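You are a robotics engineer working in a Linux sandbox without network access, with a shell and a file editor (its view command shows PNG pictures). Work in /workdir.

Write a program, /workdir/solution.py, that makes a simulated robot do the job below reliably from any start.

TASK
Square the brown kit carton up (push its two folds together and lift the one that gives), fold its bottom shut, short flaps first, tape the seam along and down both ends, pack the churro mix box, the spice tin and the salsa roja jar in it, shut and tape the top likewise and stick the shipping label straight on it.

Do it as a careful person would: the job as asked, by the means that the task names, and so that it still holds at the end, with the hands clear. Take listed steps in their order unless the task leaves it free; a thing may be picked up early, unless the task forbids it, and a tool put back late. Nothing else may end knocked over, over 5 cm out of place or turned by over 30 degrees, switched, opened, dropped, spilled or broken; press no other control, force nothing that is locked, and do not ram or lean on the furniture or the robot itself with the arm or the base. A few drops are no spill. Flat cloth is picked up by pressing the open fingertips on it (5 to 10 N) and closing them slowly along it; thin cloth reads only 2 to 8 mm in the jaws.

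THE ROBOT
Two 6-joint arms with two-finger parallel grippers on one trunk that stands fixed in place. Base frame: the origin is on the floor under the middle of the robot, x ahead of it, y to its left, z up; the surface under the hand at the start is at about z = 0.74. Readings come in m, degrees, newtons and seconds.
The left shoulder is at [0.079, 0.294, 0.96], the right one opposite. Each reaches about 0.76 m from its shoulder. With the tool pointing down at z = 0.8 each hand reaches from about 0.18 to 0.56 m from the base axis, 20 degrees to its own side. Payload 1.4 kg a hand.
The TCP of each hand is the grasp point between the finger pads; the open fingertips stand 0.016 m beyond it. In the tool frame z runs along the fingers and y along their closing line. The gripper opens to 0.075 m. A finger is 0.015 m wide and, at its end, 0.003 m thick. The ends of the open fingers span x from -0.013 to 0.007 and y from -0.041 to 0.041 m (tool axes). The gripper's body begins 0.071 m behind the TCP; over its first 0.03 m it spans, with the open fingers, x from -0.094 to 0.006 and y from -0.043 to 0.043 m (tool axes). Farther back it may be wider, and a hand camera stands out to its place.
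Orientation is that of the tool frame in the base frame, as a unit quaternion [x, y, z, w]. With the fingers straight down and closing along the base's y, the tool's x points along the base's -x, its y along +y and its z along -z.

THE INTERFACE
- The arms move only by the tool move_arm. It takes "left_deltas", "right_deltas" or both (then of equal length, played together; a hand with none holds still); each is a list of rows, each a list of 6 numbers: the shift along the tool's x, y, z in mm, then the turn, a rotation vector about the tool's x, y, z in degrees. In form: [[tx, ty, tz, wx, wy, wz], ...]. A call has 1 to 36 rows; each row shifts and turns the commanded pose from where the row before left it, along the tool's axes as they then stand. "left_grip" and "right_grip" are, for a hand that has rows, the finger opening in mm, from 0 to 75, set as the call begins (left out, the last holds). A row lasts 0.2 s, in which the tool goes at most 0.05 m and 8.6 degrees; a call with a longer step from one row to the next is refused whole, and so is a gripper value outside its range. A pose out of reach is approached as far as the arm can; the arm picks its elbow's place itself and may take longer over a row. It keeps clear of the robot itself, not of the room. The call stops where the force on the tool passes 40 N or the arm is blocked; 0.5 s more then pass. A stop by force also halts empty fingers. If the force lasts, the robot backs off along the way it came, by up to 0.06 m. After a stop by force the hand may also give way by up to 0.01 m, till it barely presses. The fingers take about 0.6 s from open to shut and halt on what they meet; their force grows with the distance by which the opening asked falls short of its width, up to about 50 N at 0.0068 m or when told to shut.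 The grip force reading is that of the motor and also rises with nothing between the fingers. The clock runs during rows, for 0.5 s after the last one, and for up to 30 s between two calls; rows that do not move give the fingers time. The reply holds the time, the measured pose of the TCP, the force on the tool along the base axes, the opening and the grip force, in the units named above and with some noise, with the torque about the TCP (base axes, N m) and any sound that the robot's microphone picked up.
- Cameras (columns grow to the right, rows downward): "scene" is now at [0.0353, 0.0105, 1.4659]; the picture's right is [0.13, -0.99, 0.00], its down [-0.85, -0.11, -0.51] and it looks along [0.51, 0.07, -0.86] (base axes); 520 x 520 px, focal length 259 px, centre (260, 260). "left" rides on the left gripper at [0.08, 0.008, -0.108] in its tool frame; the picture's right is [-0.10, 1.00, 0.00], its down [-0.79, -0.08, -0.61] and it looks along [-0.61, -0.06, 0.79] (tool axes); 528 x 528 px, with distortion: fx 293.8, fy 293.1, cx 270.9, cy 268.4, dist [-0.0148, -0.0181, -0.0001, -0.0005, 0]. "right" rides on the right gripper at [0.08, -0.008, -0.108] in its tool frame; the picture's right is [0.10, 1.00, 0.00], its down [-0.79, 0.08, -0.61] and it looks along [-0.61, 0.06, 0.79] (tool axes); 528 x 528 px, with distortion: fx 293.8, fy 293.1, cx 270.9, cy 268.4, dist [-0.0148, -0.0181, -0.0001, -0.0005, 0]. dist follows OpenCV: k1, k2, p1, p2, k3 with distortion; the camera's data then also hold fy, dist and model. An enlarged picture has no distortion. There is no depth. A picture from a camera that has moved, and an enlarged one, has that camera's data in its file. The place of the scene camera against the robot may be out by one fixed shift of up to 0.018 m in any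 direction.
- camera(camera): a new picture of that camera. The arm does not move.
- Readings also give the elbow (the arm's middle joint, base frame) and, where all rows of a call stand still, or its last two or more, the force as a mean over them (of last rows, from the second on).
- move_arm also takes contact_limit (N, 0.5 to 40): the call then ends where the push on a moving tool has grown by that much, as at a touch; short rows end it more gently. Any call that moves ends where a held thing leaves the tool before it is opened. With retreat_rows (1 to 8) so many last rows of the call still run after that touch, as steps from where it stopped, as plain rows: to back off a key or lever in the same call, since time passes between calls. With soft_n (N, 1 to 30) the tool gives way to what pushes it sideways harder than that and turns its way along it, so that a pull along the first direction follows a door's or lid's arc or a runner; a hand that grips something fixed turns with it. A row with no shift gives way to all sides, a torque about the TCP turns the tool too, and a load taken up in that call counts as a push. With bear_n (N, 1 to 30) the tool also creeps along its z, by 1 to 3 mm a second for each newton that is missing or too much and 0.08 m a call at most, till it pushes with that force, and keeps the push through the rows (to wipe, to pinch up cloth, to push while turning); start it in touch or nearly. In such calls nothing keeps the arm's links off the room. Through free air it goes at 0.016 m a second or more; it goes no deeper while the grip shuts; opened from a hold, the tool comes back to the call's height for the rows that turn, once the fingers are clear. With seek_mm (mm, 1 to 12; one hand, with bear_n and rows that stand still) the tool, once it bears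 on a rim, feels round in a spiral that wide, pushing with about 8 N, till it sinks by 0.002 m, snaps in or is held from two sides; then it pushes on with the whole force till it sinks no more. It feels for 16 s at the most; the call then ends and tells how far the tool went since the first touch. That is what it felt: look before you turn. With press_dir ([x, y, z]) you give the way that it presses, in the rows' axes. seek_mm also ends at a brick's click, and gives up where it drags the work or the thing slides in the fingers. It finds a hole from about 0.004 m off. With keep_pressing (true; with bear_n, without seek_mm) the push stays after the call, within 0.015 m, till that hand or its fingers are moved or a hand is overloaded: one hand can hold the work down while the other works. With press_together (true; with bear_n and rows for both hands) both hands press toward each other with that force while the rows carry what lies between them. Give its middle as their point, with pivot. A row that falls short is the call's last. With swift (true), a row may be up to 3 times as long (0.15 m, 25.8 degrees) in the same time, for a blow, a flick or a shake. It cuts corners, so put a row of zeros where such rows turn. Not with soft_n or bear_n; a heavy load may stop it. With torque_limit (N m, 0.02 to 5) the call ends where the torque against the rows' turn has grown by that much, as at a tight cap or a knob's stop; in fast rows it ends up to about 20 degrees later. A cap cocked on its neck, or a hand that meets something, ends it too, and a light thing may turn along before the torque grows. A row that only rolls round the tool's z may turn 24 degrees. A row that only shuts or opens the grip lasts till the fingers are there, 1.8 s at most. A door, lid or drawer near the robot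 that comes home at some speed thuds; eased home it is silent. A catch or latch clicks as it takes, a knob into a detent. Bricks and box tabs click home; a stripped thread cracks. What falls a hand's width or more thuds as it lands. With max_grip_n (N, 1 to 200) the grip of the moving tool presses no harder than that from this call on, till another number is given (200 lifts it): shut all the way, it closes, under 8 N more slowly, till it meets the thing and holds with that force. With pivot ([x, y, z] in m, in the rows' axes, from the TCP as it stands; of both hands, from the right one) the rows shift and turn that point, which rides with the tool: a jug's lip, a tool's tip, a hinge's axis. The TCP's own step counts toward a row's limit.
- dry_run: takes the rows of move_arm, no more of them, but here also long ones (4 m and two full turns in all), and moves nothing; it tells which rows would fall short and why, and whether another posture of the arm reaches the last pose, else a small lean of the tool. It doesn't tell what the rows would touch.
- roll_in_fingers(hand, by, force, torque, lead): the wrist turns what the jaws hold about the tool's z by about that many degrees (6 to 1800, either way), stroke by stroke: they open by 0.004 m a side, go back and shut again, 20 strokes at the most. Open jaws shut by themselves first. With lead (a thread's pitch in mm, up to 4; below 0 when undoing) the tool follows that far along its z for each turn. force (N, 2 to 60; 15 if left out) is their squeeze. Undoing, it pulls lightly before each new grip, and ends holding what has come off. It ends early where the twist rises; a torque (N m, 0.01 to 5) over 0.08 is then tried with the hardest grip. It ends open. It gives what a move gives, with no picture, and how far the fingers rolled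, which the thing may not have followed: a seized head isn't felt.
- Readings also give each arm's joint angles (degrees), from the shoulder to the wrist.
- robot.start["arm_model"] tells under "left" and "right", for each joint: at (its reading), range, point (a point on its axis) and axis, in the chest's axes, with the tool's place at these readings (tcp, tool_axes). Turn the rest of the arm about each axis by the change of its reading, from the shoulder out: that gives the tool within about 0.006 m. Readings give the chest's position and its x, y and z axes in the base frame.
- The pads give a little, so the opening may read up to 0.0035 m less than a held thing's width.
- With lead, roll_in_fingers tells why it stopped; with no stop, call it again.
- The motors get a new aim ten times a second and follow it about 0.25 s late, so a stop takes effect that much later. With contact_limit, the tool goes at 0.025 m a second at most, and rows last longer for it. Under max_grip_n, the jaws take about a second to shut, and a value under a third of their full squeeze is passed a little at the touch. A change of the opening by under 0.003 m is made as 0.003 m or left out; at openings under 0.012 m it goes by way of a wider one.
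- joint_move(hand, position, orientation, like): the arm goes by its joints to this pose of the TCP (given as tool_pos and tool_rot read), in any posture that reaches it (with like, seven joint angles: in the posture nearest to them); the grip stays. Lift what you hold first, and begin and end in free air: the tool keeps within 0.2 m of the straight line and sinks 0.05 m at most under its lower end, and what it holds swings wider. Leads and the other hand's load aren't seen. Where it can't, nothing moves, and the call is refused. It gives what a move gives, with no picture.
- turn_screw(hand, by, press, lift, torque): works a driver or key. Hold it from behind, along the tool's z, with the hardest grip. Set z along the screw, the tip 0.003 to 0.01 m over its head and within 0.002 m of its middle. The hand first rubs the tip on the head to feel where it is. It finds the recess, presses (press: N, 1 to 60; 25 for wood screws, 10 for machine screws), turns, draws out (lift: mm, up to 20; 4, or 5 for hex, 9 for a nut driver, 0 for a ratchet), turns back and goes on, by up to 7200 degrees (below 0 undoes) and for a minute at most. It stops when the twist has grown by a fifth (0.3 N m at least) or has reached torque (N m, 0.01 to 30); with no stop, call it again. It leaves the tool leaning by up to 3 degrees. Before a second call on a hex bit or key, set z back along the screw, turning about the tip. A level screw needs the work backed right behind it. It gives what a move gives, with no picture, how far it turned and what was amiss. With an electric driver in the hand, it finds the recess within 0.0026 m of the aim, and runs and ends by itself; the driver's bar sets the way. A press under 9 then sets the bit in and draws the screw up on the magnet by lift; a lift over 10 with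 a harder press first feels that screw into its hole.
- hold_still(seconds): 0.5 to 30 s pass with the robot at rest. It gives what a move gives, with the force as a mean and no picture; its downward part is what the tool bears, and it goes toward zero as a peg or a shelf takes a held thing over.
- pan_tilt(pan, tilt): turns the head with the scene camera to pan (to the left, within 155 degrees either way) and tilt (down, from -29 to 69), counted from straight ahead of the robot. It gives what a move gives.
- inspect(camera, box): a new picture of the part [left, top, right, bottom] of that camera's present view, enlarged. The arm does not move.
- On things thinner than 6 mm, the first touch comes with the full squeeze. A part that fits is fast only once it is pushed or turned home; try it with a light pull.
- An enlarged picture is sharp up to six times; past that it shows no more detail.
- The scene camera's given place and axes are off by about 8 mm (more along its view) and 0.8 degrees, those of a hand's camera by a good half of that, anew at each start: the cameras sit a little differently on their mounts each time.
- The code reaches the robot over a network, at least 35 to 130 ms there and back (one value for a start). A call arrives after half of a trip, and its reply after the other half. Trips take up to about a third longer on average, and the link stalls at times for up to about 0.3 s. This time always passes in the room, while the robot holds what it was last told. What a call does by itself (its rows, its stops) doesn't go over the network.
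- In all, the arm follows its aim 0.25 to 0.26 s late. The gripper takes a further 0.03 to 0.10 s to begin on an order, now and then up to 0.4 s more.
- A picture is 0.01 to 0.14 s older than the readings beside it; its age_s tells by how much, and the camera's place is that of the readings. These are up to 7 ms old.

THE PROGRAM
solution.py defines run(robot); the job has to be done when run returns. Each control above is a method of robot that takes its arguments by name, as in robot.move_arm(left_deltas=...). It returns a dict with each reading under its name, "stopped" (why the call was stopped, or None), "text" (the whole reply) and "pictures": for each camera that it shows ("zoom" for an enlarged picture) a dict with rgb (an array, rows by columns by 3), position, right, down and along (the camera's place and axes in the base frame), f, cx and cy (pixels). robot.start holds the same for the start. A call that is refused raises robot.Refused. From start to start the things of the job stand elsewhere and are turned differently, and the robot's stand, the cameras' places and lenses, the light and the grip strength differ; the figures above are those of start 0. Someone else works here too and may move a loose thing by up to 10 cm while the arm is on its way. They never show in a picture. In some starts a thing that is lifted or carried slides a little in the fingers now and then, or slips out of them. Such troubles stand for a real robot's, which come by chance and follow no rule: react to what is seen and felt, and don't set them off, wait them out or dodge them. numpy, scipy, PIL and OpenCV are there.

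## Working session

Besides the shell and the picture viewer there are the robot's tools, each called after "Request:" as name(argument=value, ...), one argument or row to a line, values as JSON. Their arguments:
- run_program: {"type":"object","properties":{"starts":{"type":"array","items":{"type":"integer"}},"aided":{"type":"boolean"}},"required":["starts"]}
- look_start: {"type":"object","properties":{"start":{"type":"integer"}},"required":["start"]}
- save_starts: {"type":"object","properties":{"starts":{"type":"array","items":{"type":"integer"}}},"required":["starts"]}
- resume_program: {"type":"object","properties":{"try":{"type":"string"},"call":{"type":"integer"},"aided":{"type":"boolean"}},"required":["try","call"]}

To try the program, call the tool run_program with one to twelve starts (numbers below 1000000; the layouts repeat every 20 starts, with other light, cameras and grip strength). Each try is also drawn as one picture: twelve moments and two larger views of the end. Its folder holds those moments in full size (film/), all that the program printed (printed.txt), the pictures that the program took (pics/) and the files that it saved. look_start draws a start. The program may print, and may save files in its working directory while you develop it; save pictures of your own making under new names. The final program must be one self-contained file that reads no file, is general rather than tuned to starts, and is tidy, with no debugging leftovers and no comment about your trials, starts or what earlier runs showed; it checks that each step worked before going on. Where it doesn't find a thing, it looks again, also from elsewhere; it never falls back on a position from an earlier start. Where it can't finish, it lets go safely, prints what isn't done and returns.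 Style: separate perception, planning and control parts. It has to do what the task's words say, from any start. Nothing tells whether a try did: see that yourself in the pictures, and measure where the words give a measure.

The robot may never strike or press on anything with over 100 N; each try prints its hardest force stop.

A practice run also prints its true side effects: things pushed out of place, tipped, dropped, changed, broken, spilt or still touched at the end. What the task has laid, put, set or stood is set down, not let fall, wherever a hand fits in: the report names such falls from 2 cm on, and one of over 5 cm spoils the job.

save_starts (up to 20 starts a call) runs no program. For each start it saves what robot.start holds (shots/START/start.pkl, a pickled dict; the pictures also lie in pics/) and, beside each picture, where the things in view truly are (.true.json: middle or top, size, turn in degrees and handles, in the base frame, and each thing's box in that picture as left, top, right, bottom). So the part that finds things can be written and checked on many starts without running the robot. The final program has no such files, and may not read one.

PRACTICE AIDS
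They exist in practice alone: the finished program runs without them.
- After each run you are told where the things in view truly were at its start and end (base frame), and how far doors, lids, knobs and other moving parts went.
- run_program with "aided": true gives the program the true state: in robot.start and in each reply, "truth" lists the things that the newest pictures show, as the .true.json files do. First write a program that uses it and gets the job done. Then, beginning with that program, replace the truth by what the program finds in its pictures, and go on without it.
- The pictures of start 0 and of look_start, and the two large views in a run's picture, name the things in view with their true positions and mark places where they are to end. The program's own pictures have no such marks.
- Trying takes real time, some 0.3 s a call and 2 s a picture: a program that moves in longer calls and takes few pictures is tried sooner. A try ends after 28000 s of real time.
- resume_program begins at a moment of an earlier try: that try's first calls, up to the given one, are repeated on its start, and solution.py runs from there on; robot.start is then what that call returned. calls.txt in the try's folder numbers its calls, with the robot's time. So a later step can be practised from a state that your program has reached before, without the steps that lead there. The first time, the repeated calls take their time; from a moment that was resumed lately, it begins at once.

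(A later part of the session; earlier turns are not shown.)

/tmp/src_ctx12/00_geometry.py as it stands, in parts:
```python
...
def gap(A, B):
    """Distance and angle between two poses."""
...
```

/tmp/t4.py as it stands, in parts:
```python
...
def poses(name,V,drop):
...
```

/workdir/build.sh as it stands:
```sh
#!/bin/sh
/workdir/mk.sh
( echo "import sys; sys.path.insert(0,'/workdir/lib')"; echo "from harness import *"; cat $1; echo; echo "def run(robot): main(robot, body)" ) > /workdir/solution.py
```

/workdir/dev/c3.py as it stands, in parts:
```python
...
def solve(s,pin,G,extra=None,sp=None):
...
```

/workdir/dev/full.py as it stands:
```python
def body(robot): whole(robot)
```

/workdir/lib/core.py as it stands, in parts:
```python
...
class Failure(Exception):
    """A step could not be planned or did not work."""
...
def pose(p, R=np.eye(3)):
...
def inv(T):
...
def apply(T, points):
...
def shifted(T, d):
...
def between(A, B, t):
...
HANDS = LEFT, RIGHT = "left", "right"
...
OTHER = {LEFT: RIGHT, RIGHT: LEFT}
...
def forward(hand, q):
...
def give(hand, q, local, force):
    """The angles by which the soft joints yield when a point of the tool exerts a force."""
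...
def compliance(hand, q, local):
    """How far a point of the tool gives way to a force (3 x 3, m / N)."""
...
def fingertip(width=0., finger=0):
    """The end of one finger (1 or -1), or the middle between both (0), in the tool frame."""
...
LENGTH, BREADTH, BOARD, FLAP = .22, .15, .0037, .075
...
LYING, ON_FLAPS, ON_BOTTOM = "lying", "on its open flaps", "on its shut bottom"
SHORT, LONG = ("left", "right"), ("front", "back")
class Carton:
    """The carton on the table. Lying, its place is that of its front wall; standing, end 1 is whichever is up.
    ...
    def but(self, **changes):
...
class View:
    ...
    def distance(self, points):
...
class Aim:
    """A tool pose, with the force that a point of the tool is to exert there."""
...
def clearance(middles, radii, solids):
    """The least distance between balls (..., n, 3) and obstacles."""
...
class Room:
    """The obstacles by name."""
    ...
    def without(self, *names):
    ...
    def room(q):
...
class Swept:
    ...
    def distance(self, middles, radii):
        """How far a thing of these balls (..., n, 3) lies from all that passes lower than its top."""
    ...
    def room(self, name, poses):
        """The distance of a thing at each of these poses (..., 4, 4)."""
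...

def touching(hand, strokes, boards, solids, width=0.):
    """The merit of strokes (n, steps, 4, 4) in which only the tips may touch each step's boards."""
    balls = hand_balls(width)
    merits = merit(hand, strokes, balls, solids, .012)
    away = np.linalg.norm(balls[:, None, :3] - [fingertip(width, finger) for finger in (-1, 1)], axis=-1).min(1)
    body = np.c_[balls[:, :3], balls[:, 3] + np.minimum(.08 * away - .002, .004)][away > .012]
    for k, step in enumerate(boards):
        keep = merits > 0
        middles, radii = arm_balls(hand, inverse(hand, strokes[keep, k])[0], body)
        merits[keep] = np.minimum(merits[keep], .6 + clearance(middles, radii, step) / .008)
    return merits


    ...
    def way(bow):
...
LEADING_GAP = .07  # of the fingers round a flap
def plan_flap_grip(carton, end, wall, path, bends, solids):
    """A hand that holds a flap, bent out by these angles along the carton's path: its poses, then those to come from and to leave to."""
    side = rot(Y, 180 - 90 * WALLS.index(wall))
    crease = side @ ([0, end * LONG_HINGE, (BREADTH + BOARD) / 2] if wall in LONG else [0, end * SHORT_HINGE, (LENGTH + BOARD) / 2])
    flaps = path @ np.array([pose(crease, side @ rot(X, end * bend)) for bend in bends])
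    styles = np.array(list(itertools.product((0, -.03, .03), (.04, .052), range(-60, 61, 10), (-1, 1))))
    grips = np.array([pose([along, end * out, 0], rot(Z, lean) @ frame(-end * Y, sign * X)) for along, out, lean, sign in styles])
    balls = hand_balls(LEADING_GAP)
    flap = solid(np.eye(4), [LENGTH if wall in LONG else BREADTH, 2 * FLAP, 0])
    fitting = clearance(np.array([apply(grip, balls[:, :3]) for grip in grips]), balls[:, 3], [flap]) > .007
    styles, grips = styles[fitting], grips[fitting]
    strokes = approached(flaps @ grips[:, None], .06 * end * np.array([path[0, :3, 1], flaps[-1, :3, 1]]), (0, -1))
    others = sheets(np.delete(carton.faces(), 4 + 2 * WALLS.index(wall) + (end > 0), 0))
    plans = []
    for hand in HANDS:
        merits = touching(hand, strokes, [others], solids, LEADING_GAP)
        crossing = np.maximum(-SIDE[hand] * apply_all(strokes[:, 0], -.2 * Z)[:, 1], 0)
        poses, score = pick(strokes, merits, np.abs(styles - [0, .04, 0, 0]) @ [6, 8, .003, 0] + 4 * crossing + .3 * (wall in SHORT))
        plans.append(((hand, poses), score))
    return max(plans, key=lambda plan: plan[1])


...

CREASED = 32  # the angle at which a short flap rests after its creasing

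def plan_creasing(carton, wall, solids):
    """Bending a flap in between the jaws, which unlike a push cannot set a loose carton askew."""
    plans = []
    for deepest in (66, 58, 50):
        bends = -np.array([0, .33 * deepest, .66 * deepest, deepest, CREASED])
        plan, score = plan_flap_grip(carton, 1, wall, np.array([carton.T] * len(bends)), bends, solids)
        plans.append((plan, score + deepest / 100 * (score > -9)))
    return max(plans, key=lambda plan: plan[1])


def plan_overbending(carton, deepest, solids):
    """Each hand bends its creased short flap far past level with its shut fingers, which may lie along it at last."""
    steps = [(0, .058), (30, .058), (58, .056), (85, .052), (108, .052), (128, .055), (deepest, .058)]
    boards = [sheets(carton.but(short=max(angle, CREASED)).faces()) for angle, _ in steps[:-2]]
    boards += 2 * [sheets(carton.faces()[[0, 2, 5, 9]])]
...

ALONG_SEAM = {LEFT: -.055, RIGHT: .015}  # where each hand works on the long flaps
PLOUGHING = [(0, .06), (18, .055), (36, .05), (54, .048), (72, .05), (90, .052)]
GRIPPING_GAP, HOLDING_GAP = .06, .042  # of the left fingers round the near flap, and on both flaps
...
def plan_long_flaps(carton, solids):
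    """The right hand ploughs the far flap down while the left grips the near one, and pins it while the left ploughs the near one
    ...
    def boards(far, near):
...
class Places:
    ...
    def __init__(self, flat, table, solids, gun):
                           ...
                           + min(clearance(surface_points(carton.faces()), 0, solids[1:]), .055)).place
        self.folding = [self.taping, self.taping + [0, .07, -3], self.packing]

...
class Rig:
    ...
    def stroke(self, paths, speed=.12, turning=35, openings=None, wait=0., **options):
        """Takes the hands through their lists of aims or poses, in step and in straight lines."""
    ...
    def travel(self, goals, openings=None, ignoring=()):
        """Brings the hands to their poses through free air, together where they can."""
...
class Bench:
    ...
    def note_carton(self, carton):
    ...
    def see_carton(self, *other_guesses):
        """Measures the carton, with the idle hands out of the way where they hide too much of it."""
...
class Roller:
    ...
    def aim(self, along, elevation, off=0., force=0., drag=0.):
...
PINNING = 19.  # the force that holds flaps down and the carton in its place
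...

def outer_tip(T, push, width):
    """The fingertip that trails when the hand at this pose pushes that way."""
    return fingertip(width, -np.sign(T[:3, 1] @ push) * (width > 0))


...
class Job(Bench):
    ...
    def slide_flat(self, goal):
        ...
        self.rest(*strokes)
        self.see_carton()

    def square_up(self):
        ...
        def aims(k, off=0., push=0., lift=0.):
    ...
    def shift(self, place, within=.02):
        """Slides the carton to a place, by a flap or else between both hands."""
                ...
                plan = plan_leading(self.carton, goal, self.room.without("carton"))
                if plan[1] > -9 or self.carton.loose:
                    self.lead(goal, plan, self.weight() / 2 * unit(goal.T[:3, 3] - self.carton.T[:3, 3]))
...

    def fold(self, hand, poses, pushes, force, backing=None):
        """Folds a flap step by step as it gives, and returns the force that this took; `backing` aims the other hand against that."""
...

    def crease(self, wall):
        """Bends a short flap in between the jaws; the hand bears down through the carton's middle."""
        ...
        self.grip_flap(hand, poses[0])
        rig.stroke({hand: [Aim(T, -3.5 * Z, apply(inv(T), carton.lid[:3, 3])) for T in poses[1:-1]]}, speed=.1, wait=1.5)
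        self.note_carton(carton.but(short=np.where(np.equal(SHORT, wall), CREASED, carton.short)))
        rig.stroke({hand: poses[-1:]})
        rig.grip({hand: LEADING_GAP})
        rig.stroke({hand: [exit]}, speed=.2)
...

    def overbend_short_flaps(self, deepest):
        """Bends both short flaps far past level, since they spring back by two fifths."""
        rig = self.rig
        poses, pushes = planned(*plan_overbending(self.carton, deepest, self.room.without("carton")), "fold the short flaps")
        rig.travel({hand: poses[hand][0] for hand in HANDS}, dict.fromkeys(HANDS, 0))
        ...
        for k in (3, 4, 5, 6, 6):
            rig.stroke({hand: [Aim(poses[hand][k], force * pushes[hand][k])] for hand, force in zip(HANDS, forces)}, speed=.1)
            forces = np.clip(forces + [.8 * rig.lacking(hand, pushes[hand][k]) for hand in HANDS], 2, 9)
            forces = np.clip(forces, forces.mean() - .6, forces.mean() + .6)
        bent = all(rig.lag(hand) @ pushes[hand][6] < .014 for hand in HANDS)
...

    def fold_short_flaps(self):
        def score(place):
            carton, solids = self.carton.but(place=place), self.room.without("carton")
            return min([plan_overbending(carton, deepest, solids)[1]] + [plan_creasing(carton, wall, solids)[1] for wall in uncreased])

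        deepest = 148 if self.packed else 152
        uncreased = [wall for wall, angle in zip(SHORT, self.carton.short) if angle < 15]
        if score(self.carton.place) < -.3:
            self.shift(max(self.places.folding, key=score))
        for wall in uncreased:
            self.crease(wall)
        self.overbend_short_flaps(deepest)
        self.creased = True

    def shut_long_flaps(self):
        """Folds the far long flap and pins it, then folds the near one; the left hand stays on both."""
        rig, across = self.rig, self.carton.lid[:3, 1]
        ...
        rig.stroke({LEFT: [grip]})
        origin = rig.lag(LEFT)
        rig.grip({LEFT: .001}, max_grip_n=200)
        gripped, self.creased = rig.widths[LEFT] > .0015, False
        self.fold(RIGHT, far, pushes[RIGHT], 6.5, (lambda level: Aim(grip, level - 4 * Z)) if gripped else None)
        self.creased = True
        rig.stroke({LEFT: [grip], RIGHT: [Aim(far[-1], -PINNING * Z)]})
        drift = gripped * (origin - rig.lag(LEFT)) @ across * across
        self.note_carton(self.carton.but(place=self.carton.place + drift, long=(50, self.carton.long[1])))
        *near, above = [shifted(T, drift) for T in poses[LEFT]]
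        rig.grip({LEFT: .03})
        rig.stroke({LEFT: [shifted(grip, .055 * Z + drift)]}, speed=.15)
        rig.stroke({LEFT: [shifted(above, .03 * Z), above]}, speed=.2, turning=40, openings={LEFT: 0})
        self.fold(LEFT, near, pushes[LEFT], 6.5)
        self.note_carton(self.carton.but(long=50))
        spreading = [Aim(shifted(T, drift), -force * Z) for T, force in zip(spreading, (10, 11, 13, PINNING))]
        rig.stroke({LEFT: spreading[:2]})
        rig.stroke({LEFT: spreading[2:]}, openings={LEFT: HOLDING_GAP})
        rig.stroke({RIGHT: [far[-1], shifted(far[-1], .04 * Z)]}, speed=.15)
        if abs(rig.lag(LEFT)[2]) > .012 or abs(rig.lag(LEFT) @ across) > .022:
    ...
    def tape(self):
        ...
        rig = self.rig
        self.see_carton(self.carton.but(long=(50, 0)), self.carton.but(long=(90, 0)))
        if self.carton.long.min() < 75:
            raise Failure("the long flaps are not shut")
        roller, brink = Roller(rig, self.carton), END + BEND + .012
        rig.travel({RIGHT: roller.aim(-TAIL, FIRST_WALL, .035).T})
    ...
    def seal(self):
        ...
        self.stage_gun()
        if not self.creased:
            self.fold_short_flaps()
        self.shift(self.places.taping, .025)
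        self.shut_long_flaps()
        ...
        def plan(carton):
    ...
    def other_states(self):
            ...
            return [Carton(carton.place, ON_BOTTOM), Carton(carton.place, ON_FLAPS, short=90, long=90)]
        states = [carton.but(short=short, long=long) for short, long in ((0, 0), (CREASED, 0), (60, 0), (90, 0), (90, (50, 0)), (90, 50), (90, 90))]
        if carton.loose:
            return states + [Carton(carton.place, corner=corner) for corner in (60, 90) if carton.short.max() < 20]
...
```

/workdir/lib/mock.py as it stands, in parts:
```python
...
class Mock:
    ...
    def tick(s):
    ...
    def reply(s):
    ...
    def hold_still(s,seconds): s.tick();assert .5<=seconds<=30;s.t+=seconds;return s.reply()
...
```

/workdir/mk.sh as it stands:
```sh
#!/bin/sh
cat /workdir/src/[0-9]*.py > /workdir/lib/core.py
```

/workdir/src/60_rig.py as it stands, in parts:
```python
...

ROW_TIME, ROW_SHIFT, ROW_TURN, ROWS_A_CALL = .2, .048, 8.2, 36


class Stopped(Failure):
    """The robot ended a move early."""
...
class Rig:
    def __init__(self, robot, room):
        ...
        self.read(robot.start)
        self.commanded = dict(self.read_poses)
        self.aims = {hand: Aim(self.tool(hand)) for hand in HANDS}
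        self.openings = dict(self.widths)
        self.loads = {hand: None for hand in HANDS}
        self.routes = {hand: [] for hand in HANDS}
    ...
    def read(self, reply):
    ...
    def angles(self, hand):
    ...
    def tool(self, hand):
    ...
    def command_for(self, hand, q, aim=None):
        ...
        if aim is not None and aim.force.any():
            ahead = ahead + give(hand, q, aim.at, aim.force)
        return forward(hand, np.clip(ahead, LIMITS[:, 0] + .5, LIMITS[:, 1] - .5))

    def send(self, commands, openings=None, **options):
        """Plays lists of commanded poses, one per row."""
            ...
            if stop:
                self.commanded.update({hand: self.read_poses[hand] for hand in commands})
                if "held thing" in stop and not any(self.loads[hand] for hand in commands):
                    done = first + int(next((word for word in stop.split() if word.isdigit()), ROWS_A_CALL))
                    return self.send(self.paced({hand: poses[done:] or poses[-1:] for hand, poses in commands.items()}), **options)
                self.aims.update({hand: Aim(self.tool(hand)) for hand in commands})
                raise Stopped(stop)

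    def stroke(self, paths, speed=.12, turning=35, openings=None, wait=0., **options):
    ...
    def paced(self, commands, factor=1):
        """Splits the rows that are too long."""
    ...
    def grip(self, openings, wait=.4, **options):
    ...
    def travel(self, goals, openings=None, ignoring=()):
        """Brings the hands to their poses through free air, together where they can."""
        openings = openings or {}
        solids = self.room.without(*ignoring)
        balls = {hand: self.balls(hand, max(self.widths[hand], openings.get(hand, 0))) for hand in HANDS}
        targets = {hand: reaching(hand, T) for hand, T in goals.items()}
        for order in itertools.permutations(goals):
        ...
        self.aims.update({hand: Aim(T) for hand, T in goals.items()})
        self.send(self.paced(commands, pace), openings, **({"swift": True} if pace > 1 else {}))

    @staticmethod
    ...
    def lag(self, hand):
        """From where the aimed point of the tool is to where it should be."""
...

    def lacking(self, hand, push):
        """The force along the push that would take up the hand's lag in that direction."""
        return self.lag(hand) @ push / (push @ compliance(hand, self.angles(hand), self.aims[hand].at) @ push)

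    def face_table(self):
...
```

```bash
cd /workdir && cp -r src /tmp/src_ctx13
python - <<'EOF'
import re
def sub(path, old, new):
    s=open(path).read(); assert s.count(old)==1,(path,old[:50],s.count(old)); open(path,'w').write(s.replace(old,new))
R='src/60_rig.py'
sub(R,'''ROW_TIME, ROW_SHIFT, ROW_TURN, ROWS_A_CALL = .2, .048, 8.2, 36
''','''ROW_TIME, ROW_SHIFT, ROW_TURN, ROWS_A_CALL = .2, .048, 8.2, 36
OVERREACH = np.array([.125, 24])  # a command much farther from the tool than this counts as a blocked arm
''')
sub(R,'''            ahead = ahead + give(hand, q, aim.at, aim.force)
''','''            yielding = give(hand, q, aim.at, aim.force)
            ahead = ahead + yielding / max(1, *gap(*forward(hand, np.array([q, q + yielding]))) / OVERREACH)
''')
sub(R,'''                self.commanded.update({hand: self.read_poses[hand] for hand in commands})
                if "held thing" in stop and not any(self.loads[hand] for hand in commands):
                    done = first + int(next((word for word in stop.split() if word.isdigit()), ROWS_A_CALL))
                    return self.send(self.paced({hand: poses[done:] or poses[-1:] for hand, poses in commands.items()}), **options)
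                self.aims.update({hand: Aim(self.tool(hand)) for hand in commands})
                raise Stopped(stop)
''','''                self.commanded = dict(self.read_poses)
                self.aims = {hand: Aim(self.tool(hand)) for hand in HANDS}
                raise Stopped(stop)
''')
sub(R,'''        openings = openings or {}
        solids = self.room.without(*ignoring)
        balls = {hand: self.balls(hand, max(self.widths[hand], openings.get(hand, 0))) for hand in HANDS}
''','''        changes = {hand: width for hand, width in (openings or {}).items() if abs(width - self.openings[hand]) > .001}
        if changes:
            self.grip(changes, .2, max_grip_n=200)
        solids = self.room.without(*ignoring)
        balls = {hand: self.balls(hand, changes.get(hand)) for hand in HANDS}
''')
sub(R,'''        self.send(self.paced(commands, pace), openings, **({"swift": True} if pace > 1 else {}))
''','''        self.send(self.paced(commands, pace), **({"swift": True} if pace > 1 else {}))
        for hand, T in goals.items():
            if (np.array(gap(self.tool(hand), T)) > np.array([.007, 2.5]) * (2 if self.loads[hand] else 1)).any():
                self.restate(hand)

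    def restate(self, hand):
        """Gives the commanded pose outright; rows only add to it, and the robot loses it at every stop."""
        T = self.commanded[hand]
        with contextlib.suppress(self.robot.Refused):
            self.read(self.robot.joint_move(hand=hand, position=T[:3, 3].tolist(), like=list(self.reply[hand + "_joint angles"]),
                                            orientation=Rotation.from_matrix(T[:3, :3]).as_quat().tolist()))
''')
sub(R,'''    def lacking(self, hand, push):
        """The force along the push that would take up the hand's lag in that direction."""
        return self.lag(hand) @ push / (push @ compliance(hand, self.angles(hand), self.aims[hand].at) @ push)
''','''    def force_for(self, hand, shift):
        """The force that takes the aimed point of the tool most of this way against a steady resistance."""
        return np.linalg.solve(compliance(hand, self.angles(hand), self.aims[hand].at) + .001 * np.eye(3), shift)
''')
EOF
head -20 src/00_geometry.py; grep -n "held thing\|joint_move\|def move_arm" lib/mock.py; grep -n "ignoring" src/*.py
```

```text
"""Sets up, packs, tapes and labels the kit carton with two arms.

Lengths are in metres, angles in degrees, poses are 4 x 4 matrices in the base frame.
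"""
import heapq
import itertools

import cv2
import numpy as np
from scipy.optimize import least_squares
from scipy.spatial.transform import Rotation

# ======================================================================================
# Geometry
# ======================================================================================

X, Y, Z = np.eye(3)
CORNERS = np.array(list(itertools.product((-1., 1.), repeat=3)))


29:    def move_arm(s,**k):
src/60_rig.py:139:    def travel(self, goals, openings=None, ignoring=()):
src/60_rig.py:144:        solids = self.room.without(*ignoring)
```

```bash
cd /workdir && cat > /tmp/ed.py <<'EOF'
def sub(path, old, new):
    path='/workdir/src/'+[f for f in __import__('os').listdir('/workdir/src') if f.startswith(path)][0]
    s=open(path).read(); assert s.count(old)==1,(path,old[:60],s.count(old)); open(path,'w').write(s.replace(old,new))
def cut(path, start, end, new):
    path='/workdir/src/'+[f for f in __import__('os').listdir('/workdir/src') if f.startswith(path)][0]
    s=open(path).read(); assert s.count(start)==1,(path,start,s.count(start)); a=s.index(start); b=s.index(end,a+1); open(path,'w').write(s[:a]+new+s[b:])
EOF
python - <<'EOF'
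import sys; sys.path.insert(0,'/tmp')
from ed import *
sub('00','import heapq','import contextlib\nimport heapq')
sub('60','def travel(self, goals, openings=None, ignoring=()):','def travel(self, goals, openings=None):')
sub('60','solids = self.room.without(*ignoring)','solids = self.room.without()')
sub('54','''def touching(hand, strokes, boards, solids, width=0.):
    """The merit of strokes (n, steps, 4, 4) in which only the tips may touch each step's boards."""''','''def touching(hand, strokes, boards, solids, width=0., spare=0.):
    """The merit of strokes (n, steps, 4, 4) in which only the tips may touch each step's boards, or come within the spare distance."""''')
sub('54','''.6 + clearance(middles, radii, step) / .008)''','''(clearance(middles, radii, step) + .005 - spare) / (.008 + spare))''')
sub('54','''    plans = []
    for hand in HANDS:
        merits = touching(hand, strokes, [others], solids, LEADING_GAP)
''','''    boards = [[(T @ inv(carton.T) @ board, half) for board, half in others] for T in (*path, path[0], path[-1])]
    plans = []
    for hand in HANDS:
        merits = touching(hand, strokes, boards, solids, LEADING_GAP, .01)
''')
sub('54','CREASED = 32 ','CREASED = 29 ')
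sub('54','PLOUGHING = [(0, .06), (18, .055), (36, .05), (54, .048), (72, .05), (90, .052)]','PLOUGHING = [(0, .06), (18, .056), (36, .054), (54, .055), (72, .056), (90, .053)]')
sub('80','''def outer_tip(T, push, width):
    """The fingertip that trails when the hand at this pose pushes that way."""
    return fingertip(width, -np.sign(T[:3, 1] @ push) * (width > 0))
''','''def leaning_into(T, push, slack):
    """A fingertip that pushes sideways stays behind its reading by the slack of the wrist."""
    return shifted(T, slack * push * [1, 1, 0])
''')
cut('80','    def fold(self, hand','    def crease(','''    def fold(self, hand, poses, pushes, backing):
        """Folds a long flap step by step as it gives. The other hand may back the carton, and then feels how far it sways."""
        rig, other, across = self.rig, OTHER[hand], self.carton.lid[:3, 1]
        rig.stroke({hand: poses[:1], **({other: [backing]} if backing else {})})
        origin, sway, force, k = rig.lag(other), np.zeros(3), 6.5 * pushes[1], 1
        for _ in range(len(poses) + 7):
            paths = {hand: [Aim(shifted(leaning_into(poses[k], pushes[k], .007), sway), force)]}
            if backing:
                paths[other] = [Aim(backing.T, backing.force - np.clip(force @ across, -4.5, 4.5) * across)]
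            rig.stroke(paths, speed=.1)
            swayed = bool(backing) * (origin - rig.lag(other)) @ across * across
            lag, sway = rig.lag(hand) + swayed - sway, swayed
            if k == len(poses) - 1:
                return sway
            force = force + rig.force_for(hand, lag)
            pushing, aside = np.clip(force @ pushes[k], 6, 14), force - force @ pushes[k] * pushes[k]
            k += int(lag @ pushes[k] < .009 and np.linalg.norm(lag @ [[0], [0], [0]] + (lag - lag @ pushes[k] * pushes[k]) @ across) < .012)
            force = pushing * pushes[k] + aside / max(1, np.linalg.norm(aside) / 4)
        raise Failure("a long flap does not give")

''')
sub('80','''np.linalg.norm(lag @ [[0], [0], [0]] + (lag - lag @ pushes[k] * pushes[k]) @ across) < .012)''','''abs(lag @ np.cross(pushes[k], self.carton.lid[:3, 0])) < .012)''')
sub('80','''            rig.stroke({hand: [Aim(poses[hand][k], force * pushes[hand][k])] for hand, force in zip(HANDS, forces)}, speed=.1)
            forces = np.clip(forces + [.8 * rig.lacking(hand, pushes[hand][k]) for hand in HANDS], 2, 9)
''','''            rig.stroke({hand: [Aim(leaning_into(poses[hand][k], pushes[hand][k], .018), force * pushes[hand][k])]
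                        for hand, force in zip(HANDS, forces)}, speed=.1)
            forces = np.clip(forces + [rig.force_for(hand, rig.lag(hand)) @ pushes[hand][k] for hand in HANDS], 3, 8)
''')
sub('80','''        deepest = 148 if self.packed else 152
''','')
sub('80','plan_overbending(carton, deepest, solids)[1]]','plan_overbending(carton, solids)[1]]')
sub('80','self.overbend_short_flaps(deepest)','self.overbend_short_flaps()')
sub('80','def overbend_short_flaps(self, deepest):','def overbend_short_flaps(self):')
sub('80','plan_overbending(self.carton, deepest, ','plan_overbending(self.carton, ')
sub('54','def plan_overbending(carton, deepest, solids):','def plan_overbending(carton, solids):')
sub('54','(128, .055), (deepest, .058)]','(128, .055), (152, .058)]')
cut('80','        origin = rig.lag(LEFT)\n        rig.grip({LEFT: .001}','        self.note_carton(self.carton.but(long=50))','''        origin = rig.lag(LEFT)
        rig.grip({LEFT: .001}, max_grip_n=200)
        gripped, self.creased = rig.widths[LEFT] > .0015, False
        self.fold(RIGHT, far, pushes[RIGHT], Aim(grip, -4 * Z) if gripped else None)
        self.creased = True
        pin = Aim(far[-1], -PINNING * Z)
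        rig.stroke({LEFT: [grip], RIGHT: [pin]})
        drift = gripped * (origin - rig.lag(LEFT)) @ across * across
        self.note_carton(self.carton.but(place=self.carton.place + drift, long=(50, self.carton.long[1])))
        *near, above = [shifted(T, drift) for T in poses[LEFT]]
        rig.grip({LEFT: .03})
        rig.stroke({LEFT: [shifted(grip, .055 * Z + drift)]}, speed=.15)
        rig.stroke({LEFT: [shifted(above, .03 * Z), above]}, speed=.2, turning=40, openings={LEFT: 0})
        drift = drift + self.fold(LEFT, near, pushes[LEFT], pin)
''')
sub('80','''        rig.stroke({LEFT: spreading[:2]})
''','''        rig.stroke({LEFT: spreading[:2], RIGHT: [pin]})
''')
EOF
sed -n 1,80p lib/mock.py | cut -c1-220; grep -n "lacking\|outer_tip" src/*.py; cat dd
```

```text
"""kinematic stand-in for dry runs; the carton is drawn where the program believes it to be"""
from core import *
import pickle,time,copy
LAY=pickle.load(open('/workdir/dev/layouts.pkl','rb'))
COLS={BOX:(30,120,110),TIN:(235,115,35),JAR:(150,35,25),LABEL:(245,240,232)}
class Mock:
    class Refused(Exception): pass
    def __init__(s,lay):
        s.l=lay;st=lay['start'];s.t=0;s.cpu=time.process_time();s.job=None;s.pics=0;s.frames=[];s.worst=[]
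        s.T={h:pose(st[h+'_tool_pos'],Rotation.from_quat(st[h+'_tool_rot']).as_matrix()) for h in HANDS};s.w={h:OPEN for h in HANDS}
        s.th={n:resting(n,*p) for n,p in lay['things'].items()};s.held={h:None for h in HANDS}
        s.cam=pose([.035,.01,1.466],frame(heading(-15)*cos(57)-Z*sin(57),heading(-105)));s.compute=0
        s.start=dict(s.reply(),pictures={'scene':s.shot(s.cam,259)});s.start['head pan, tilt']=[0,0]
    def tick(s):
        d=time.process_time()-s.cpu;s.t+=d+.1;s.compute+=d
    def reply(s):
        r=dict(stopped=None,clock=s.t,text='heard: rip')
        for h in HANDS:
            q=inverse(h,s.T[h])[0];q=np.clip(q,*LIMITS.T)
            if s.job and hasattr(s.job,'rig') and s.job.rig.aims[h].force.any(): q=inverse(h,s.job.rig.aims[h].T)[0]-s.job.rig.calibration.offsets[h]
            elif hasattr(s,'held') and s.held[h]: q=inverse(h,s.real(h))[0]
            T=forward(h,q)
            r[h+'_tool_pos']=T[:3,3];r[h+'_tool_rot']=Rotation.from_matrix(T[:3,:3]).as_quat();r[h+'_joint angles']=np.insert(q,2,0);r[h+'_gripper_width']=s.w[h];r[h+'_contact_force']=[0,0,0];r[h+'_moment']=[0,0,0];r[h+'
        s.cpu=time.process_time();return r
    def real(s,h):
        q=np.clip(inverse(h,s.T[h])[0],*LIMITS.T)
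        if s.held[h] and s.job.rig.loads[h]: q=q-give(h,q,apply(s.held[h][1],ROLL*(s.held[h][0]==GUN)),WEIGHTS[s.held[h][0]]*Z)
        return forward(h,q)
    def move_arm(s,**k):
        s.tick();n=0;f=3 if k.get('swift') else 1
        for h in HANDS:
            rows=k.get(h+'_deltas')
            if h+'_grip' in k:
                assert rows and 0<=k[h+'_grip']<=75;w=k[h+'_grip']/1000
                if s.held[h] and w>s.w[h]:
                    nme=s.held[h][0];s.th[nme]=resting(nme,*place_of(s.real(h)@s.held[h][1]));s.held[h]=None
                if not s.held[h]:
                    s.w[h]=.003 if w<.002 and k.get('max_grip_n')==200 else w
                    for nme,T in s.th.items():
                        if w<.001 and np.linalg.norm(T[:3,3]-s.T[h][:3,3])<(.07 if nme==LABEL else .06 if nme==GUN else .045): s.held[h]=(nme,inv(s.T[h])@T);s.w[h]=0 if nme==LABEL else gripped_width(nme)
            if rows is None: continue
            assert 1<=len(rows)<=36 and n in (0,len(rows));n=len(rows)
            for r in np.array(rows):
                if np.linalg.norm(r[:3])>50*f or np.linalg.norm(r[3:])>8.6*f: raise s.Refused(f'row too long {r}')
                s.T[h]=s.T[h]@pose(r[:3]/1000,turn(r[3:]))
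                m=inverse(h,s.T[h])[1]
                if m<-.5: s.worst.append((round(s.t),h,round(float(m))))
            if s.held[h]: s.th[s.held[h][0]]=s.real(h)@s.held[h][1]
        s.t+=.5+.2*n;return s.reply()
    def hold_still(s,seconds): s.tick();assert .5<=seconds<=30;s.t+=seconds;return s.reply()
    def pan_tilt(s,**k): s.tick();s.t+=1;return s.reply()
    def camera(s,camera):
        s.tick();T=s.cam if camera=='scene' else s.T[camera]@pose(EYE,frame([-.61,0,.79],Y))
        r=dict(pictures={camera:s.shot(T,259 if camera=='scene' else 293)});s.cpu=time.process_time();return r
    def inspect(s,camera,box):
        s.tick();assert camera=='scene';l,t,r,b=box;assert 0<=l<r<=520 and 0<=t<b<=520,box
        d=s.cam[:3,:3]@[((l+r)/2-260)/259,((t+b)/2-260)/259,1];f=259*520/max(r-l,b-t)*np.linalg.norm(d)**1.5
        r=dict(pictures={'zoom':s.shot(pose(s.cam[:3,3],frame(d,s.cam[:3,0])),f)});s.cpu=time.process_time();return r
    def shot(s,T,f):
        s.pics+=1;im=np.full((520,520,3),90,np.uint8);items=[]
        def pr(P): p=(np.asarray(P,float)-T[:3,3])@T[:3,:3];return p[...,:2]/np.maximum(p[...,2:],.02)*f+259.5,p[...,2]
        def face(F,col,bias=0):
            uv,z=pr(F)
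            if z.min()>.02:
                n=unit(np.cross(F[1]-F[0],F[3]-F[0]));k=.62+.38*abs(n@unit([.25,.15,1]))
                items.append((np.linalg.norm(F.mean(0)-T[:3,3])+bias,uv,tuple(float(c*k) for c in col)))
        fr,a,b=s.l['table']
        for x in np.arange(0,.7,.1):
            for y in np.linspace(b,a,13)[:-1]:
                w=(a-b)/12;face(np.array([(fr+x,y,TABLE),(fr+x+.102,y,TABLE),(fr+x+.102,y+w+.002,TABLE),(fr+x,y+w+.002,TABLE)]),(135,95,63),9)
        P=planar(*s.l['leaflet'],TABLE)@pose([0,0,0],rot(X,-25));face(apply(P,[(-.2,0,0),(.2,0,0),(.2,0,.3),(-.2,0,.3)]),(255,250,240),5)
        F=s.job.belief() if s.job and hasattr(s.job,'belief') and s.job.belief() is not None else flat_carton_faces(s.l['carton'])
        if s.job and hasattr(s.job,'rig') and s.job.carton: F=apply(s.cam@inv(s.cam@s.job.rig.calibration.errors['scene']),F)
        for c in F: face(c,(185,148,98))
        for c in apply(resting(LABEL,*s.l['things'][LABEL]),block(FEEDER_SIZE,FEEDER_MIDDLE)): face(c,(55,58,66),.05)
        for n,P in s.th.items():
            for k,c in enumerate(apply(P,SHAPES[n][0])): face(c,COLS.get(n) or ((190,55,45) if k<6 else (175,100,35)),-.05*(n==LABEL))
        for h in HANDS:
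            m,r=arm_balls(h,inverse(h,s.T[h])[0],hand_balls(s.w[h]));uv,z=pr(m)
            for c,d,q in zip(uv,z,r):
#!/bin/sh
# dry runs, two at a time; prints failures and totals
cd /workdir; ./build.sh ${SCRIPT:-dev/full.py}
printf '%s\n' "$@" | xargs -P2 -I{} sh -c 'timeout 400 python dry.py {} > /tmp/d{}.txt 2>&1'
for s in "$@"; do grep -E "${PAT:-^==|FAIL|Error|core.py|False \[|found}" /tmp/d$s.txt | cut -c1-170 | head -${N:-12}; done
```

```bash
cd /workdir && python - <<'EOF'
import sys; sys.path.insert(0,'/tmp')
from ed import *
sub('80','pin = Aim(far[-1], -PINNING * Z)','pin = Aim(rig.aims[RIGHT].T, -PINNING * Z)')
sub('80','rig.stroke({RIGHT: [far[-1], shifted(far[-1], .04 * Z)]}, speed=.15)','rig.stroke({RIGHT: [pin.T, shifted(pin.T, .04 * Z)]}, speed=.15)')
s=open('lib/mock.py').read()
s=s.replace("    def hold_still(","    def joint_move(s,hand,position,orientation,like): s.tick();s.t+=1;s.T[hand]=pose(position,Rotation.from_quat(orientation).as_matrix());return s.reply()\n    def hold_still(")
open('lib/mock.py','w').write(s)
EOF
./mk.sh; cat > dev/m5.py <<'EOF'
import sys;sys.path.insert(0,'lib')
from core import *
import time
S=Room().without()
for stance in (ON_FLAPS,ON_BOTTOM):
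  for place in [(.425,-.165,-82),(.425,-.095,-85),(.4,-.035,-90),(.37,-.035,-90),(.4,-.1,-80),(.4,-.04,-78),(.37,-.1,-70),(.4,-.16,-75),(.37,-.05,-68),(.47,-.165,-82),(.47,-.05,-85)]:
    c=Carton(place,stance);t=time.time();out=[]
    for wall in SHORT:
        (h,p),s=plan_creasing(c,wall,S);out.append('%s %5.2f bend %2.0f'%(h[0],s,gap(p[0],p[3])[1]));c=c.but(short=np.where(np.equal(SHORT,wall),CREASED,c.short)) if 0 else c.but(short=(CREASED,0))
    print(stance[7:11],place,out,'over %.2f'%plan_overbending(c,S)[1],'long %.2f'%plan_long_flaps(c.but(short=90),S)[1],'%.1fs'%(time.time()-t))
EOF
python dev/m5.py
```

```text
open (0.425, -0.165, -82) ['l -9.00 bend 66', 'r  0.15 bend 50'] over -0.15 long 0.75 0.9s
open (0.425, -0.095, -85) ['l -9.00 bend 66', 'l -9.00 bend 66'] over -0.05 long 0.80 1.0s
open (0.4, -0.035, -90) ['l -9.00 bend 66', 'l -9.00 bend 66'] over 0.16 long 0.80 1.1s
open (0.37, -0.035, -90) ['l -9.00 bend 66', 'l -9.00 bend 66'] over 0.16 long 0.80 1.0s
open (0.4, -0.1, -80) ['l -9.00 bend 66', 'l -9.00 bend 66'] over 0.11 long 0.80 1.0s
open (0.4, -0.04, -78) ['l -9.00 bend 66', 'l -9.00 bend 66'] over 0.08 long 0.80 0.9s
open (0.37, -0.1, -70) ['r -0.10 bend 50', 'r  0.27 bend 50'] over 0.05 long 0.80 1.0s
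open (0.4, -0.16, -75) ['r  0.06 bend 50', 'r  0.30 bend 50'] over -0.11 long 0.80 0.9s
open (0.37, -0.05, -68) ['l -9.00 bend 66', 'l -9.00 bend 66'] over 0.05 long 0.80 1.0s
open (0.47, -0.165, -82) ['l -9.00 bend 66', 'l -9.00 bend 66'] over -1.05 long 0.75 0.7s
open (0.47, -0.05, -85) ['l -9.00 bend 66', 'l -9.00 bend 66'] over -0.15 long 0.80 0.8s
shut (0.425, -0.165, -82) ['r  0.30 bend 50', 'r  0.30 bend 50'] over 0.16 long 0.80 1.0s
shut (0.425, -0.095, -85) ['r  0.25 bend 50', 'r  0.28 bend 50'] over 0.25 long 0.80 1.0s
shut (0.4, -0.035, -90) ['l -9.00 bend 66', 'l -9.00 bend 66'] over 0.16 long 0.80 1.0s
shut (0.37, -0.035, -90) ['l -9.00 bend 66', 'l -9.00 bend 66'] over 0.16 long 0.80 1.2s
shut (0.4, -0.1, -80) ['r  0.30 bend 50', 'r  0.30 bend 50'] over 0.25 long 0.80 1.1s
shut (0.4, -0.04, -78) ['r -0.23 bend 50', 'r  0.01 bend 50'] over 0.25 long 0.80 1.0s
shut (0.37, -0.1, -70) ['r  0.30 bend 50', 'r  0.30 bend 50'] over 0.25 long 0.80 1.0s
shut (0.4, -0.16, -75) ['r  0.30 bend 50', 'r  0.30 bend 50'] over 0.25 long 0.80 1.0s
shut (0.37, -0.05, -68) ['r  0.18 bend 50', 'r  0.30 bend 50'] over 0.25 long 0.80 1.1s
shut (0.47, -0.165, -82) ['r  0.30 bend 50', 'r  0.30 bend 50'] over 0.05 long 0.80 0.9s
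shut (0.47, -0.05, -85) ['l -9.00 bend 66', 'l -9.00 bend 66'] over 0.25 long 0.80 1.0s
```

```bash
cd /workdir && python - <<'EOF'
import sys; sys.path.insert(0,'/tmp')
from ed import *
sub('54','(0, -.03, .03), (.04, .052), range(-60, 61, 10), (-1, 1))))','(0, -.022, .022, -.04, .04), (.042, .053, .064), range(-60, 61, 10), (-1, 1))))')
sub('54','''        merits = touching(hand, strokes, boards, solids, LEADING_GAP, .01)
''','''        merits = np.minimum(*(touching(hand, strokes[:, steps], [boards[k] for k in steps], solids, width, .01)
                              for steps, width in (([0, -3, -2, -1], LEADING_GAP), (range(1, len(path) - 1), BOARD))))
''')
sub('54','''np.abs(styles - [0, .04, 0, 0]) @ [6, 8, .003, 0]''','''np.abs(styles - [0, .042, 0, 0]) @ [6, 8, .003, 0]''')
EOF
./mk.sh; python dev/m5.py
```

```text
open (0.425, -0.165, -82) ['r  0.28 bend 50', 'r  0.28 bend 50'] over -0.15 long 0.75 1.2s
open (0.425, -0.095, -85) ['r -0.08 bend 50', 'r  0.14 bend 50'] over -0.05 long 0.80 1.2s
open (0.4, -0.035, -90) ['l -9.00 bend 66', 'l -9.00 bend 66'] over 0.16 long 0.80 1.2s
open (0.37, -0.035, -90) ['l -9.00 bend 66', 'l -9.00 bend 66'] over 0.16 long 0.80 1.3s
open (0.4, -0.1, -80) ['r  0.14 bend 50', 'r  0.28 bend 50'] over 0.11 long 0.80 1.2s
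open (0.4, -0.04, -78) ['r -0.25 bend 50', 'r  0.08 bend 50'] over 0.08 long 0.80 1.2s
open (0.37, -0.1, -70) ['r  0.28 bend 50', 'r  0.28 bend 50'] over 0.05 long 0.80 1.2s
open (0.4, -0.16, -75) ['r  0.28 bend 50', 'r  0.28 bend 50'] over -0.11 long 0.80 1.1s
open (0.37, -0.05, -68) ['r  0.10 bend 50', 'r  0.28 bend 50'] over 0.05 long 0.80 1.1s
open (0.47, -0.165, -82) ['r  0.14 bend 50', 'r  0.28 bend 50'] over -1.05 long 0.75 0.9s
open (0.47, -0.05, -85) ['l -9.00 bend 66', 'r -0.05 bend 50'] over -0.15 long 0.80 1.0s
shut (0.425, -0.165, -82) ['r  0.30 bend 50', 'r  0.28 bend 50'] over 0.16 long 0.80 1.2s
shut (0.425, -0.095, -85) ['r  0.24 bend 50', 'r  0.28 bend 50'] over 0.25 long 0.80 1.3s
shut (0.4, -0.035, -90) ['r -0.16 bend 50', 'r -0.05 bend 50'] over 0.16 long 0.80 1.3s
shut (0.37, -0.035, -90) ['r -0.03 bend 50', 'r -0.05 bend 50'] over 0.16 long 0.80 1.3s
shut (0.4, -0.1, -80) ['r  0.28 bend 50', 'r  0.28 bend 50'] over 0.25 long 0.80 1.3s
shut (0.4, -0.04, -78) ['r  0.07 bend 50', 'r  0.28 bend 50'] over 0.25 long 0.80 1.3s
shut (0.37, -0.1, -70) ['r  0.39 bend 50', 'r  0.28 bend 50'] over 0.25 long 0.80 1.3s
shut (0.4, -0.16, -75) ['r  0.52 bend 50', 'r  0.28 bend 50'] over 0.25 long 0.80 1.2s
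shut (0.37, -0.05, -68) ['r  0.20 bend 50', 'r  0.28 bend 50'] over 0.25 long 0.80 1.4s
shut (0.47, -0.165, -82) ['r  0.28 bend 50', 'r  0.28 bend 50'] over 0.05 long 0.80 1.1s
shut (0.47, -0.05, -85) ['l -9.00 bend 66', 'r  0.14 bend 50'] over 0.25 long 0.80 1.2s
```

```bash
cd /workdir && cat > dev/m6.py <<'EOF'
import sys;sys.path.insert(0,'lib')
from core import *
S=Room().without()
for stance in (ON_FLAPS,ON_BOTTOM):
  for place in [(.425,-.165,-82),(.4,-.1,-80),(.37,-.1,-70),(.4,-.16,-75),(.4,-.2,-70),(.4,-.04,-78)]:
    c=Carton(place,stance);out=[]
    for wall in SHORT:
      for d in (50,54,58,62,66):
        bends=-np.array([0,.33*d,.66*d,d,CREASED]);(h,p),s=plan_flap_grip(c,1,wall,np.array([c.T]*5),bends,S)
        g=inv(c.lid)@p[0];out.append('%s%5.2f'%(h[0],s)+('(%.0f %.0f %.0f)'%(g[1,3]*1e3,g[2,3]*1e3,np.degrees(np.arcsin(g[1,2]))) if s>-9 and d in(50,58) else ''))
      out.append('|')
    print(stance[7:11],place,*out)
EOF
python dev/m6.py
```

```text
open (0.425, -0.165, -82) r-0.22(-22 60 20) r-0.54 l-9.00 l-9.00 l-9.00 | r-0.22(-22 60 20) r-0.54 l-9.00 l-9.00 l-9.00 |
open (0.4, -0.1, -80) r-0.36(-22 49 20) r-0.54 l-9.00 l-9.00 l-9.00 | r-0.22(-22 60 20) r-0.54 l-9.00 l-9.00 l-9.00 |
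open (0.37, -0.1, -70) r-0.22(-22 60 20) r-0.54 l-9.00 l-9.00 l-9.00 | r-0.22(-22 60 20) r-0.54 l-9.00 l-9.00 l-9.00 |
open (0.4, -0.16, -75) r-0.22(-22 60 20) r-0.54 l-9.00 l-9.00 l-9.00 | r-0.22(-22 60 20) r-0.47 l-9.00 l-9.00 l-9.00 |
open (0.4, -0.2, -70) r-0.22(-22 60 20) r-0.45 l-9.00 l-9.00 l-9.00 | r-0.22(-22 60 20) r-0.54 l-9.00 l-9.00 l-9.00 |
open (0.4, -0.04, -78) r-0.75(-0 60 30) l-9.00 l-9.00 l-9.00 l-9.00 | r-0.42(-22 49 20) l-9.00 l-9.00 l-9.00 l-9.00 |
shut (0.425, -0.165, -82) r-0.20(-40 38 -0) r-0.34 l-9.00 l-9.00 l-9.00 | r-0.22(-22 60 20) r-0.54 l-9.00 l-9.00 l-9.00 |
shut (0.4, -0.1, -80) r-0.22(-22 60 20) r-0.34 l-9.00 l-9.00 l-9.00 | r-0.22(-22 60 20) r-0.54 l-9.00 l-9.00 l-9.00 |
shut (0.37, -0.1, -70) r-0.11(-40 49 -0) r-0.34 l-9.00 l-9.00 l-9.00 | r-0.22(-22 60 20) r-0.54 l-9.00 l-9.00 l-9.00 |
shut (0.4, -0.16, -75) r 0.02(-40 49 -0) r-0.34 l-9.00 l-9.00 l-9.00 | r-0.22(-22 60 20) r-0.34 l-9.00 l-9.00 l-9.00 |
shut (0.4, -0.2, -70) r-0.22(-22 60 20) r-0.34 l-9.00 l-9.00 l-9.00 | r-0.00(-40 49 -0) r-0.34 l-9.00 l-9.00 l-9.00 |
shut (0.4, -0.04, -78) r-0.43(-22 60 20) r-0.75 l-9.00 l-9.00 l-9.00 | r-0.22(-22 60 20) l-9.00 l-9.00 l-9.00 l-9.00 |
```

```bash
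cd /workdir && python - <<'EOF'
import sys; sys.path.insert(0,'/tmp')
from ed import *
sub('54','for deepest in (66, 58, 50):','for deepest in (54, 50, 45):')
sub('54','score + deepest / 100 * (score > -9)','score + (deepest - 47) / 10 * (score > -9)')
sub('54','CREASED = 29 ','CREASED = 27 ')
sub('80','''        rig.stroke({hand: [Aim(T, -3.5 * Z, apply(inv(T), carton.lid[:3, 3])) for T in poses[1:-1]]}, speed=.1, wait=1.5)
''','''        bending = [*poses[1:-1], between(*poses[-3:-1], 1.25)]
        rig.stroke({hand: [Aim(T, -3.5 * Z, apply(inv(T), carton.lid[:3, 3])) for T in bending]}, speed=.1, wait=2)
''')
sub('58','self.folding = [self.taping, self.taping + [0, .07, -3], self.packing]','self.folding = [self.taping, *(np.array([self.packing[0], y, yaw]) for y, yaw in ((-.1, -80), (-.1, -70), (-.16, -75)))]')
EOF
./mk.sh; python dev/m5.py | cut -c1-100; N=7 ./dd 0 5 8 10
```

```text
open (0.425, -0.165, -82) ['r  0.16 bend 54', 'r  0.16 bend 54'] over -0.15 long 0.75 1.1s
open (0.425, -0.095, -85) ['r -0.25 bend 45', 'r -0.06 bend 50'] over -0.05 long 0.80 1.1s
open (0.4, -0.035, -90) ['r -0.98 bend 45', 'r -0.56 bend 45'] over 0.16 long 0.80 1.2s
open (0.37, -0.035, -90) ['r -0.98 bend 45', 'r -0.56 bend 45'] over 0.16 long 0.80 1.2s
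open (0.4, -0.1, -80) ['r  0.16 bend 54', 'r  0.16 bend 54'] over 0.11 long 0.80 1.1s
open (0.4, -0.04, -78) ['r -0.45 bend 50', 'r -0.06 bend 50'] over 0.08 long 0.80 1.1s
open (0.37, -0.1, -70) ['r  0.16 bend 54', 'r  0.16 bend 54'] over 0.05 long 0.80 1.2s
open (0.4, -0.16, -75) ['r  0.16 bend 54', 'r  0.23 bend 54'] over -0.11 long 0.80 1.1s
open (0.37, -0.05, -68) ['r  0.08 bend 54', 'r  0.16 bend 54'] over 0.05 long 0.80 1.1s
open (0.47, -0.165, -82) ['r  0.15 bend 54', 'r  0.16 bend 54'] over -1.05 long 0.75 0.9s
open (0.47, -0.05, -85) ['l -9.00 bend 54', 'r -0.24 bend 45'] over -0.15 long 0.80 0.9s
shut (0.425, -0.165, -82) ['r  0.36 bend 54', 'r  0.23 bend 54'] over 0.16 long 0.80 1.1s
shut (0.425, -0.095, -85) ['r  0.19 bend 54', 'r  0.16 bend 54'] over 0.25 long 0.80 1.2s
shut (0.4, -0.035, -90) ['r -0.23 bend 54', 'r -0.22 bend 45'] over 0.16 long 0.80 1.2s
shut (0.37, -0.035, -90) ['r -0.15 bend 54', 'r -0.22 bend 45'] over 0.16 long 0.80 1.3s
shut (0.4, -0.1, -80) ['r  0.36 bend 54', 'r  0.23 bend 54'] over 0.25 long 0.80 1.2s
shut (0.4, -0.04, -78) ['r -0.05 bend 54', 'r  0.16 bend 54'] over 0.25 long 0.80 1.2s
shut (0.37, -0.1, -70) ['r  0.36 bend 54', 'r  0.23 bend 54'] over 0.25 long 0.80 1.2s
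shut (0.4, -0.16, -75) ['r  0.36 bend 54', 'r  0.36 bend 54'] over 0.25 long 0.80 1.2s
shut (0.37, -0.05, -68) ['r  0.23 bend 54', 'r  0.23 bend 54'] over 0.25 long 0.80 1.3s
shut (0.47, -0.165, -82) ['r  0.36 bend 54', 'r  0.36 bend 54'] over 0.05 long 0.80 1.1s
shut (0.47, -0.05, -85) ['r -0.77 bend 45', 'r -0.06 bend 50'] over 0.25 long 0.80 1.1s
== 0
== time 652 cpu 82 pics 71 beyond []
== 5
== time 669 cpu 64 pics 79 beyond [(216, 'left', -12), (220, 'left', -12), (221, 'left', -6)]
== 8
== time 697 cpu 96 pics 77 beyond []
== 10
== time 654 cpu 88 pics 71 beyond []
```

```bash
cd /workdir && python - <<'EOF'
import sys; sys.path.insert(0,'/tmp')
from ed import *
sub('80','''        rig.stroke({hand: [Aim(T, -3.5 * Z, apply(inv(T), carton.lid[:3, 3])) for T in bending]}, speed=.1, wait=2)
        self.note_carton(carton.but(short=np.where(np.equal(SHORT, wall), CREASED, carton.short)))
''','''        self.note_carton(carton.but(short=np.where(np.equal(SHORT, wall), CREASED, carton.short)))
        rig.stroke({hand: [Aim(T, -3.5 * Z, apply(inv(T), carton.lid[:3, 3])) for T in bending]}, speed=.1, wait=2)
''')
cut('80','    def fold_short_flaps(self):','    def shut_long_flaps','''    def fold_short_flaps(self):
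        def score(place):
            carton, solids = self.carton.but(place=place), self.room.without("carton")
            return min([plan_overbending(carton, solids)[1]] + [plan_creasing(carton, wall, solids)[1] for wall in uncreased])

        while not self.creased:
            uncreased = [wall for wall, angle in zip(SHORT, self.carton.short) if angle < 15]
            if score(self.carton.place) < -.3:
                self.shift(max(self.places.folding, key=score))
            if uncreased:
                self.crease(uncreased[0])
            else:
                self.overbend_short_flaps()
                self.creased = True

''')
sub('80','''        if not self.creased:
            self.fold_short_flaps()
''','''        self.fold_short_flaps()
''')
sub('80','''        self.fold(RIGHT, far, pushes[RIGHT]''','''        self.note_carton(self.carton.but(long=np.maximum(self.carton.long, (20, 0))))
        self.fold(RIGHT, far, pushes[RIGHT]''')
sub('80','''long=(50, self.carton.long[1])))''','''long=np.maximum(self.carton.long, (50, 25))))''')
sub('80','''        self.see_carton(self.carton.but(long=(50, 0)), self.carton.but(long=(90, 0)))
        if self.carton.long.min() < 75:
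            raise Failure("the long flaps are not shut")
''','''        self.see_carton()
''')
sub('80','''        states = [carton.but(short=short, long=long) for short, long in ((0, 0), (CREASED, 0), (60, 0), (90, 0), (90, (50, 0)), (90, 50), (90, 90))]
''','''        states = [carton.but(long=50)] * bool(carton.long.min() > 80)
''')
EOF
N=7 ./dd 3 7
```

```text
== 3
[358 595s]  confirm label False [533 80 -70] None
[362 599s]  confirm label found [533 81 -70] None
== time 657 cpu 73 pics 76 beyond [(176, 'left', -1), (176, 'left', -3), (176, 'left', -5), (176, 'left', -6), (176, 'left', -3)]
== 7
== time 653 cpu 80 pics 73 beyond []
```

```bash
cd /workdir && python - <<'EOF'
import sys; sys.path.insert(0,'/tmp')
from ed import *
sub('80','if plan[1] > -9 or self.carton.loose:','if plan[1] > -9 or self.carton.loose and self.carton.short.min() < 80:')
EOF
./build.sh dev/full.py
```

```text
(no output)
```

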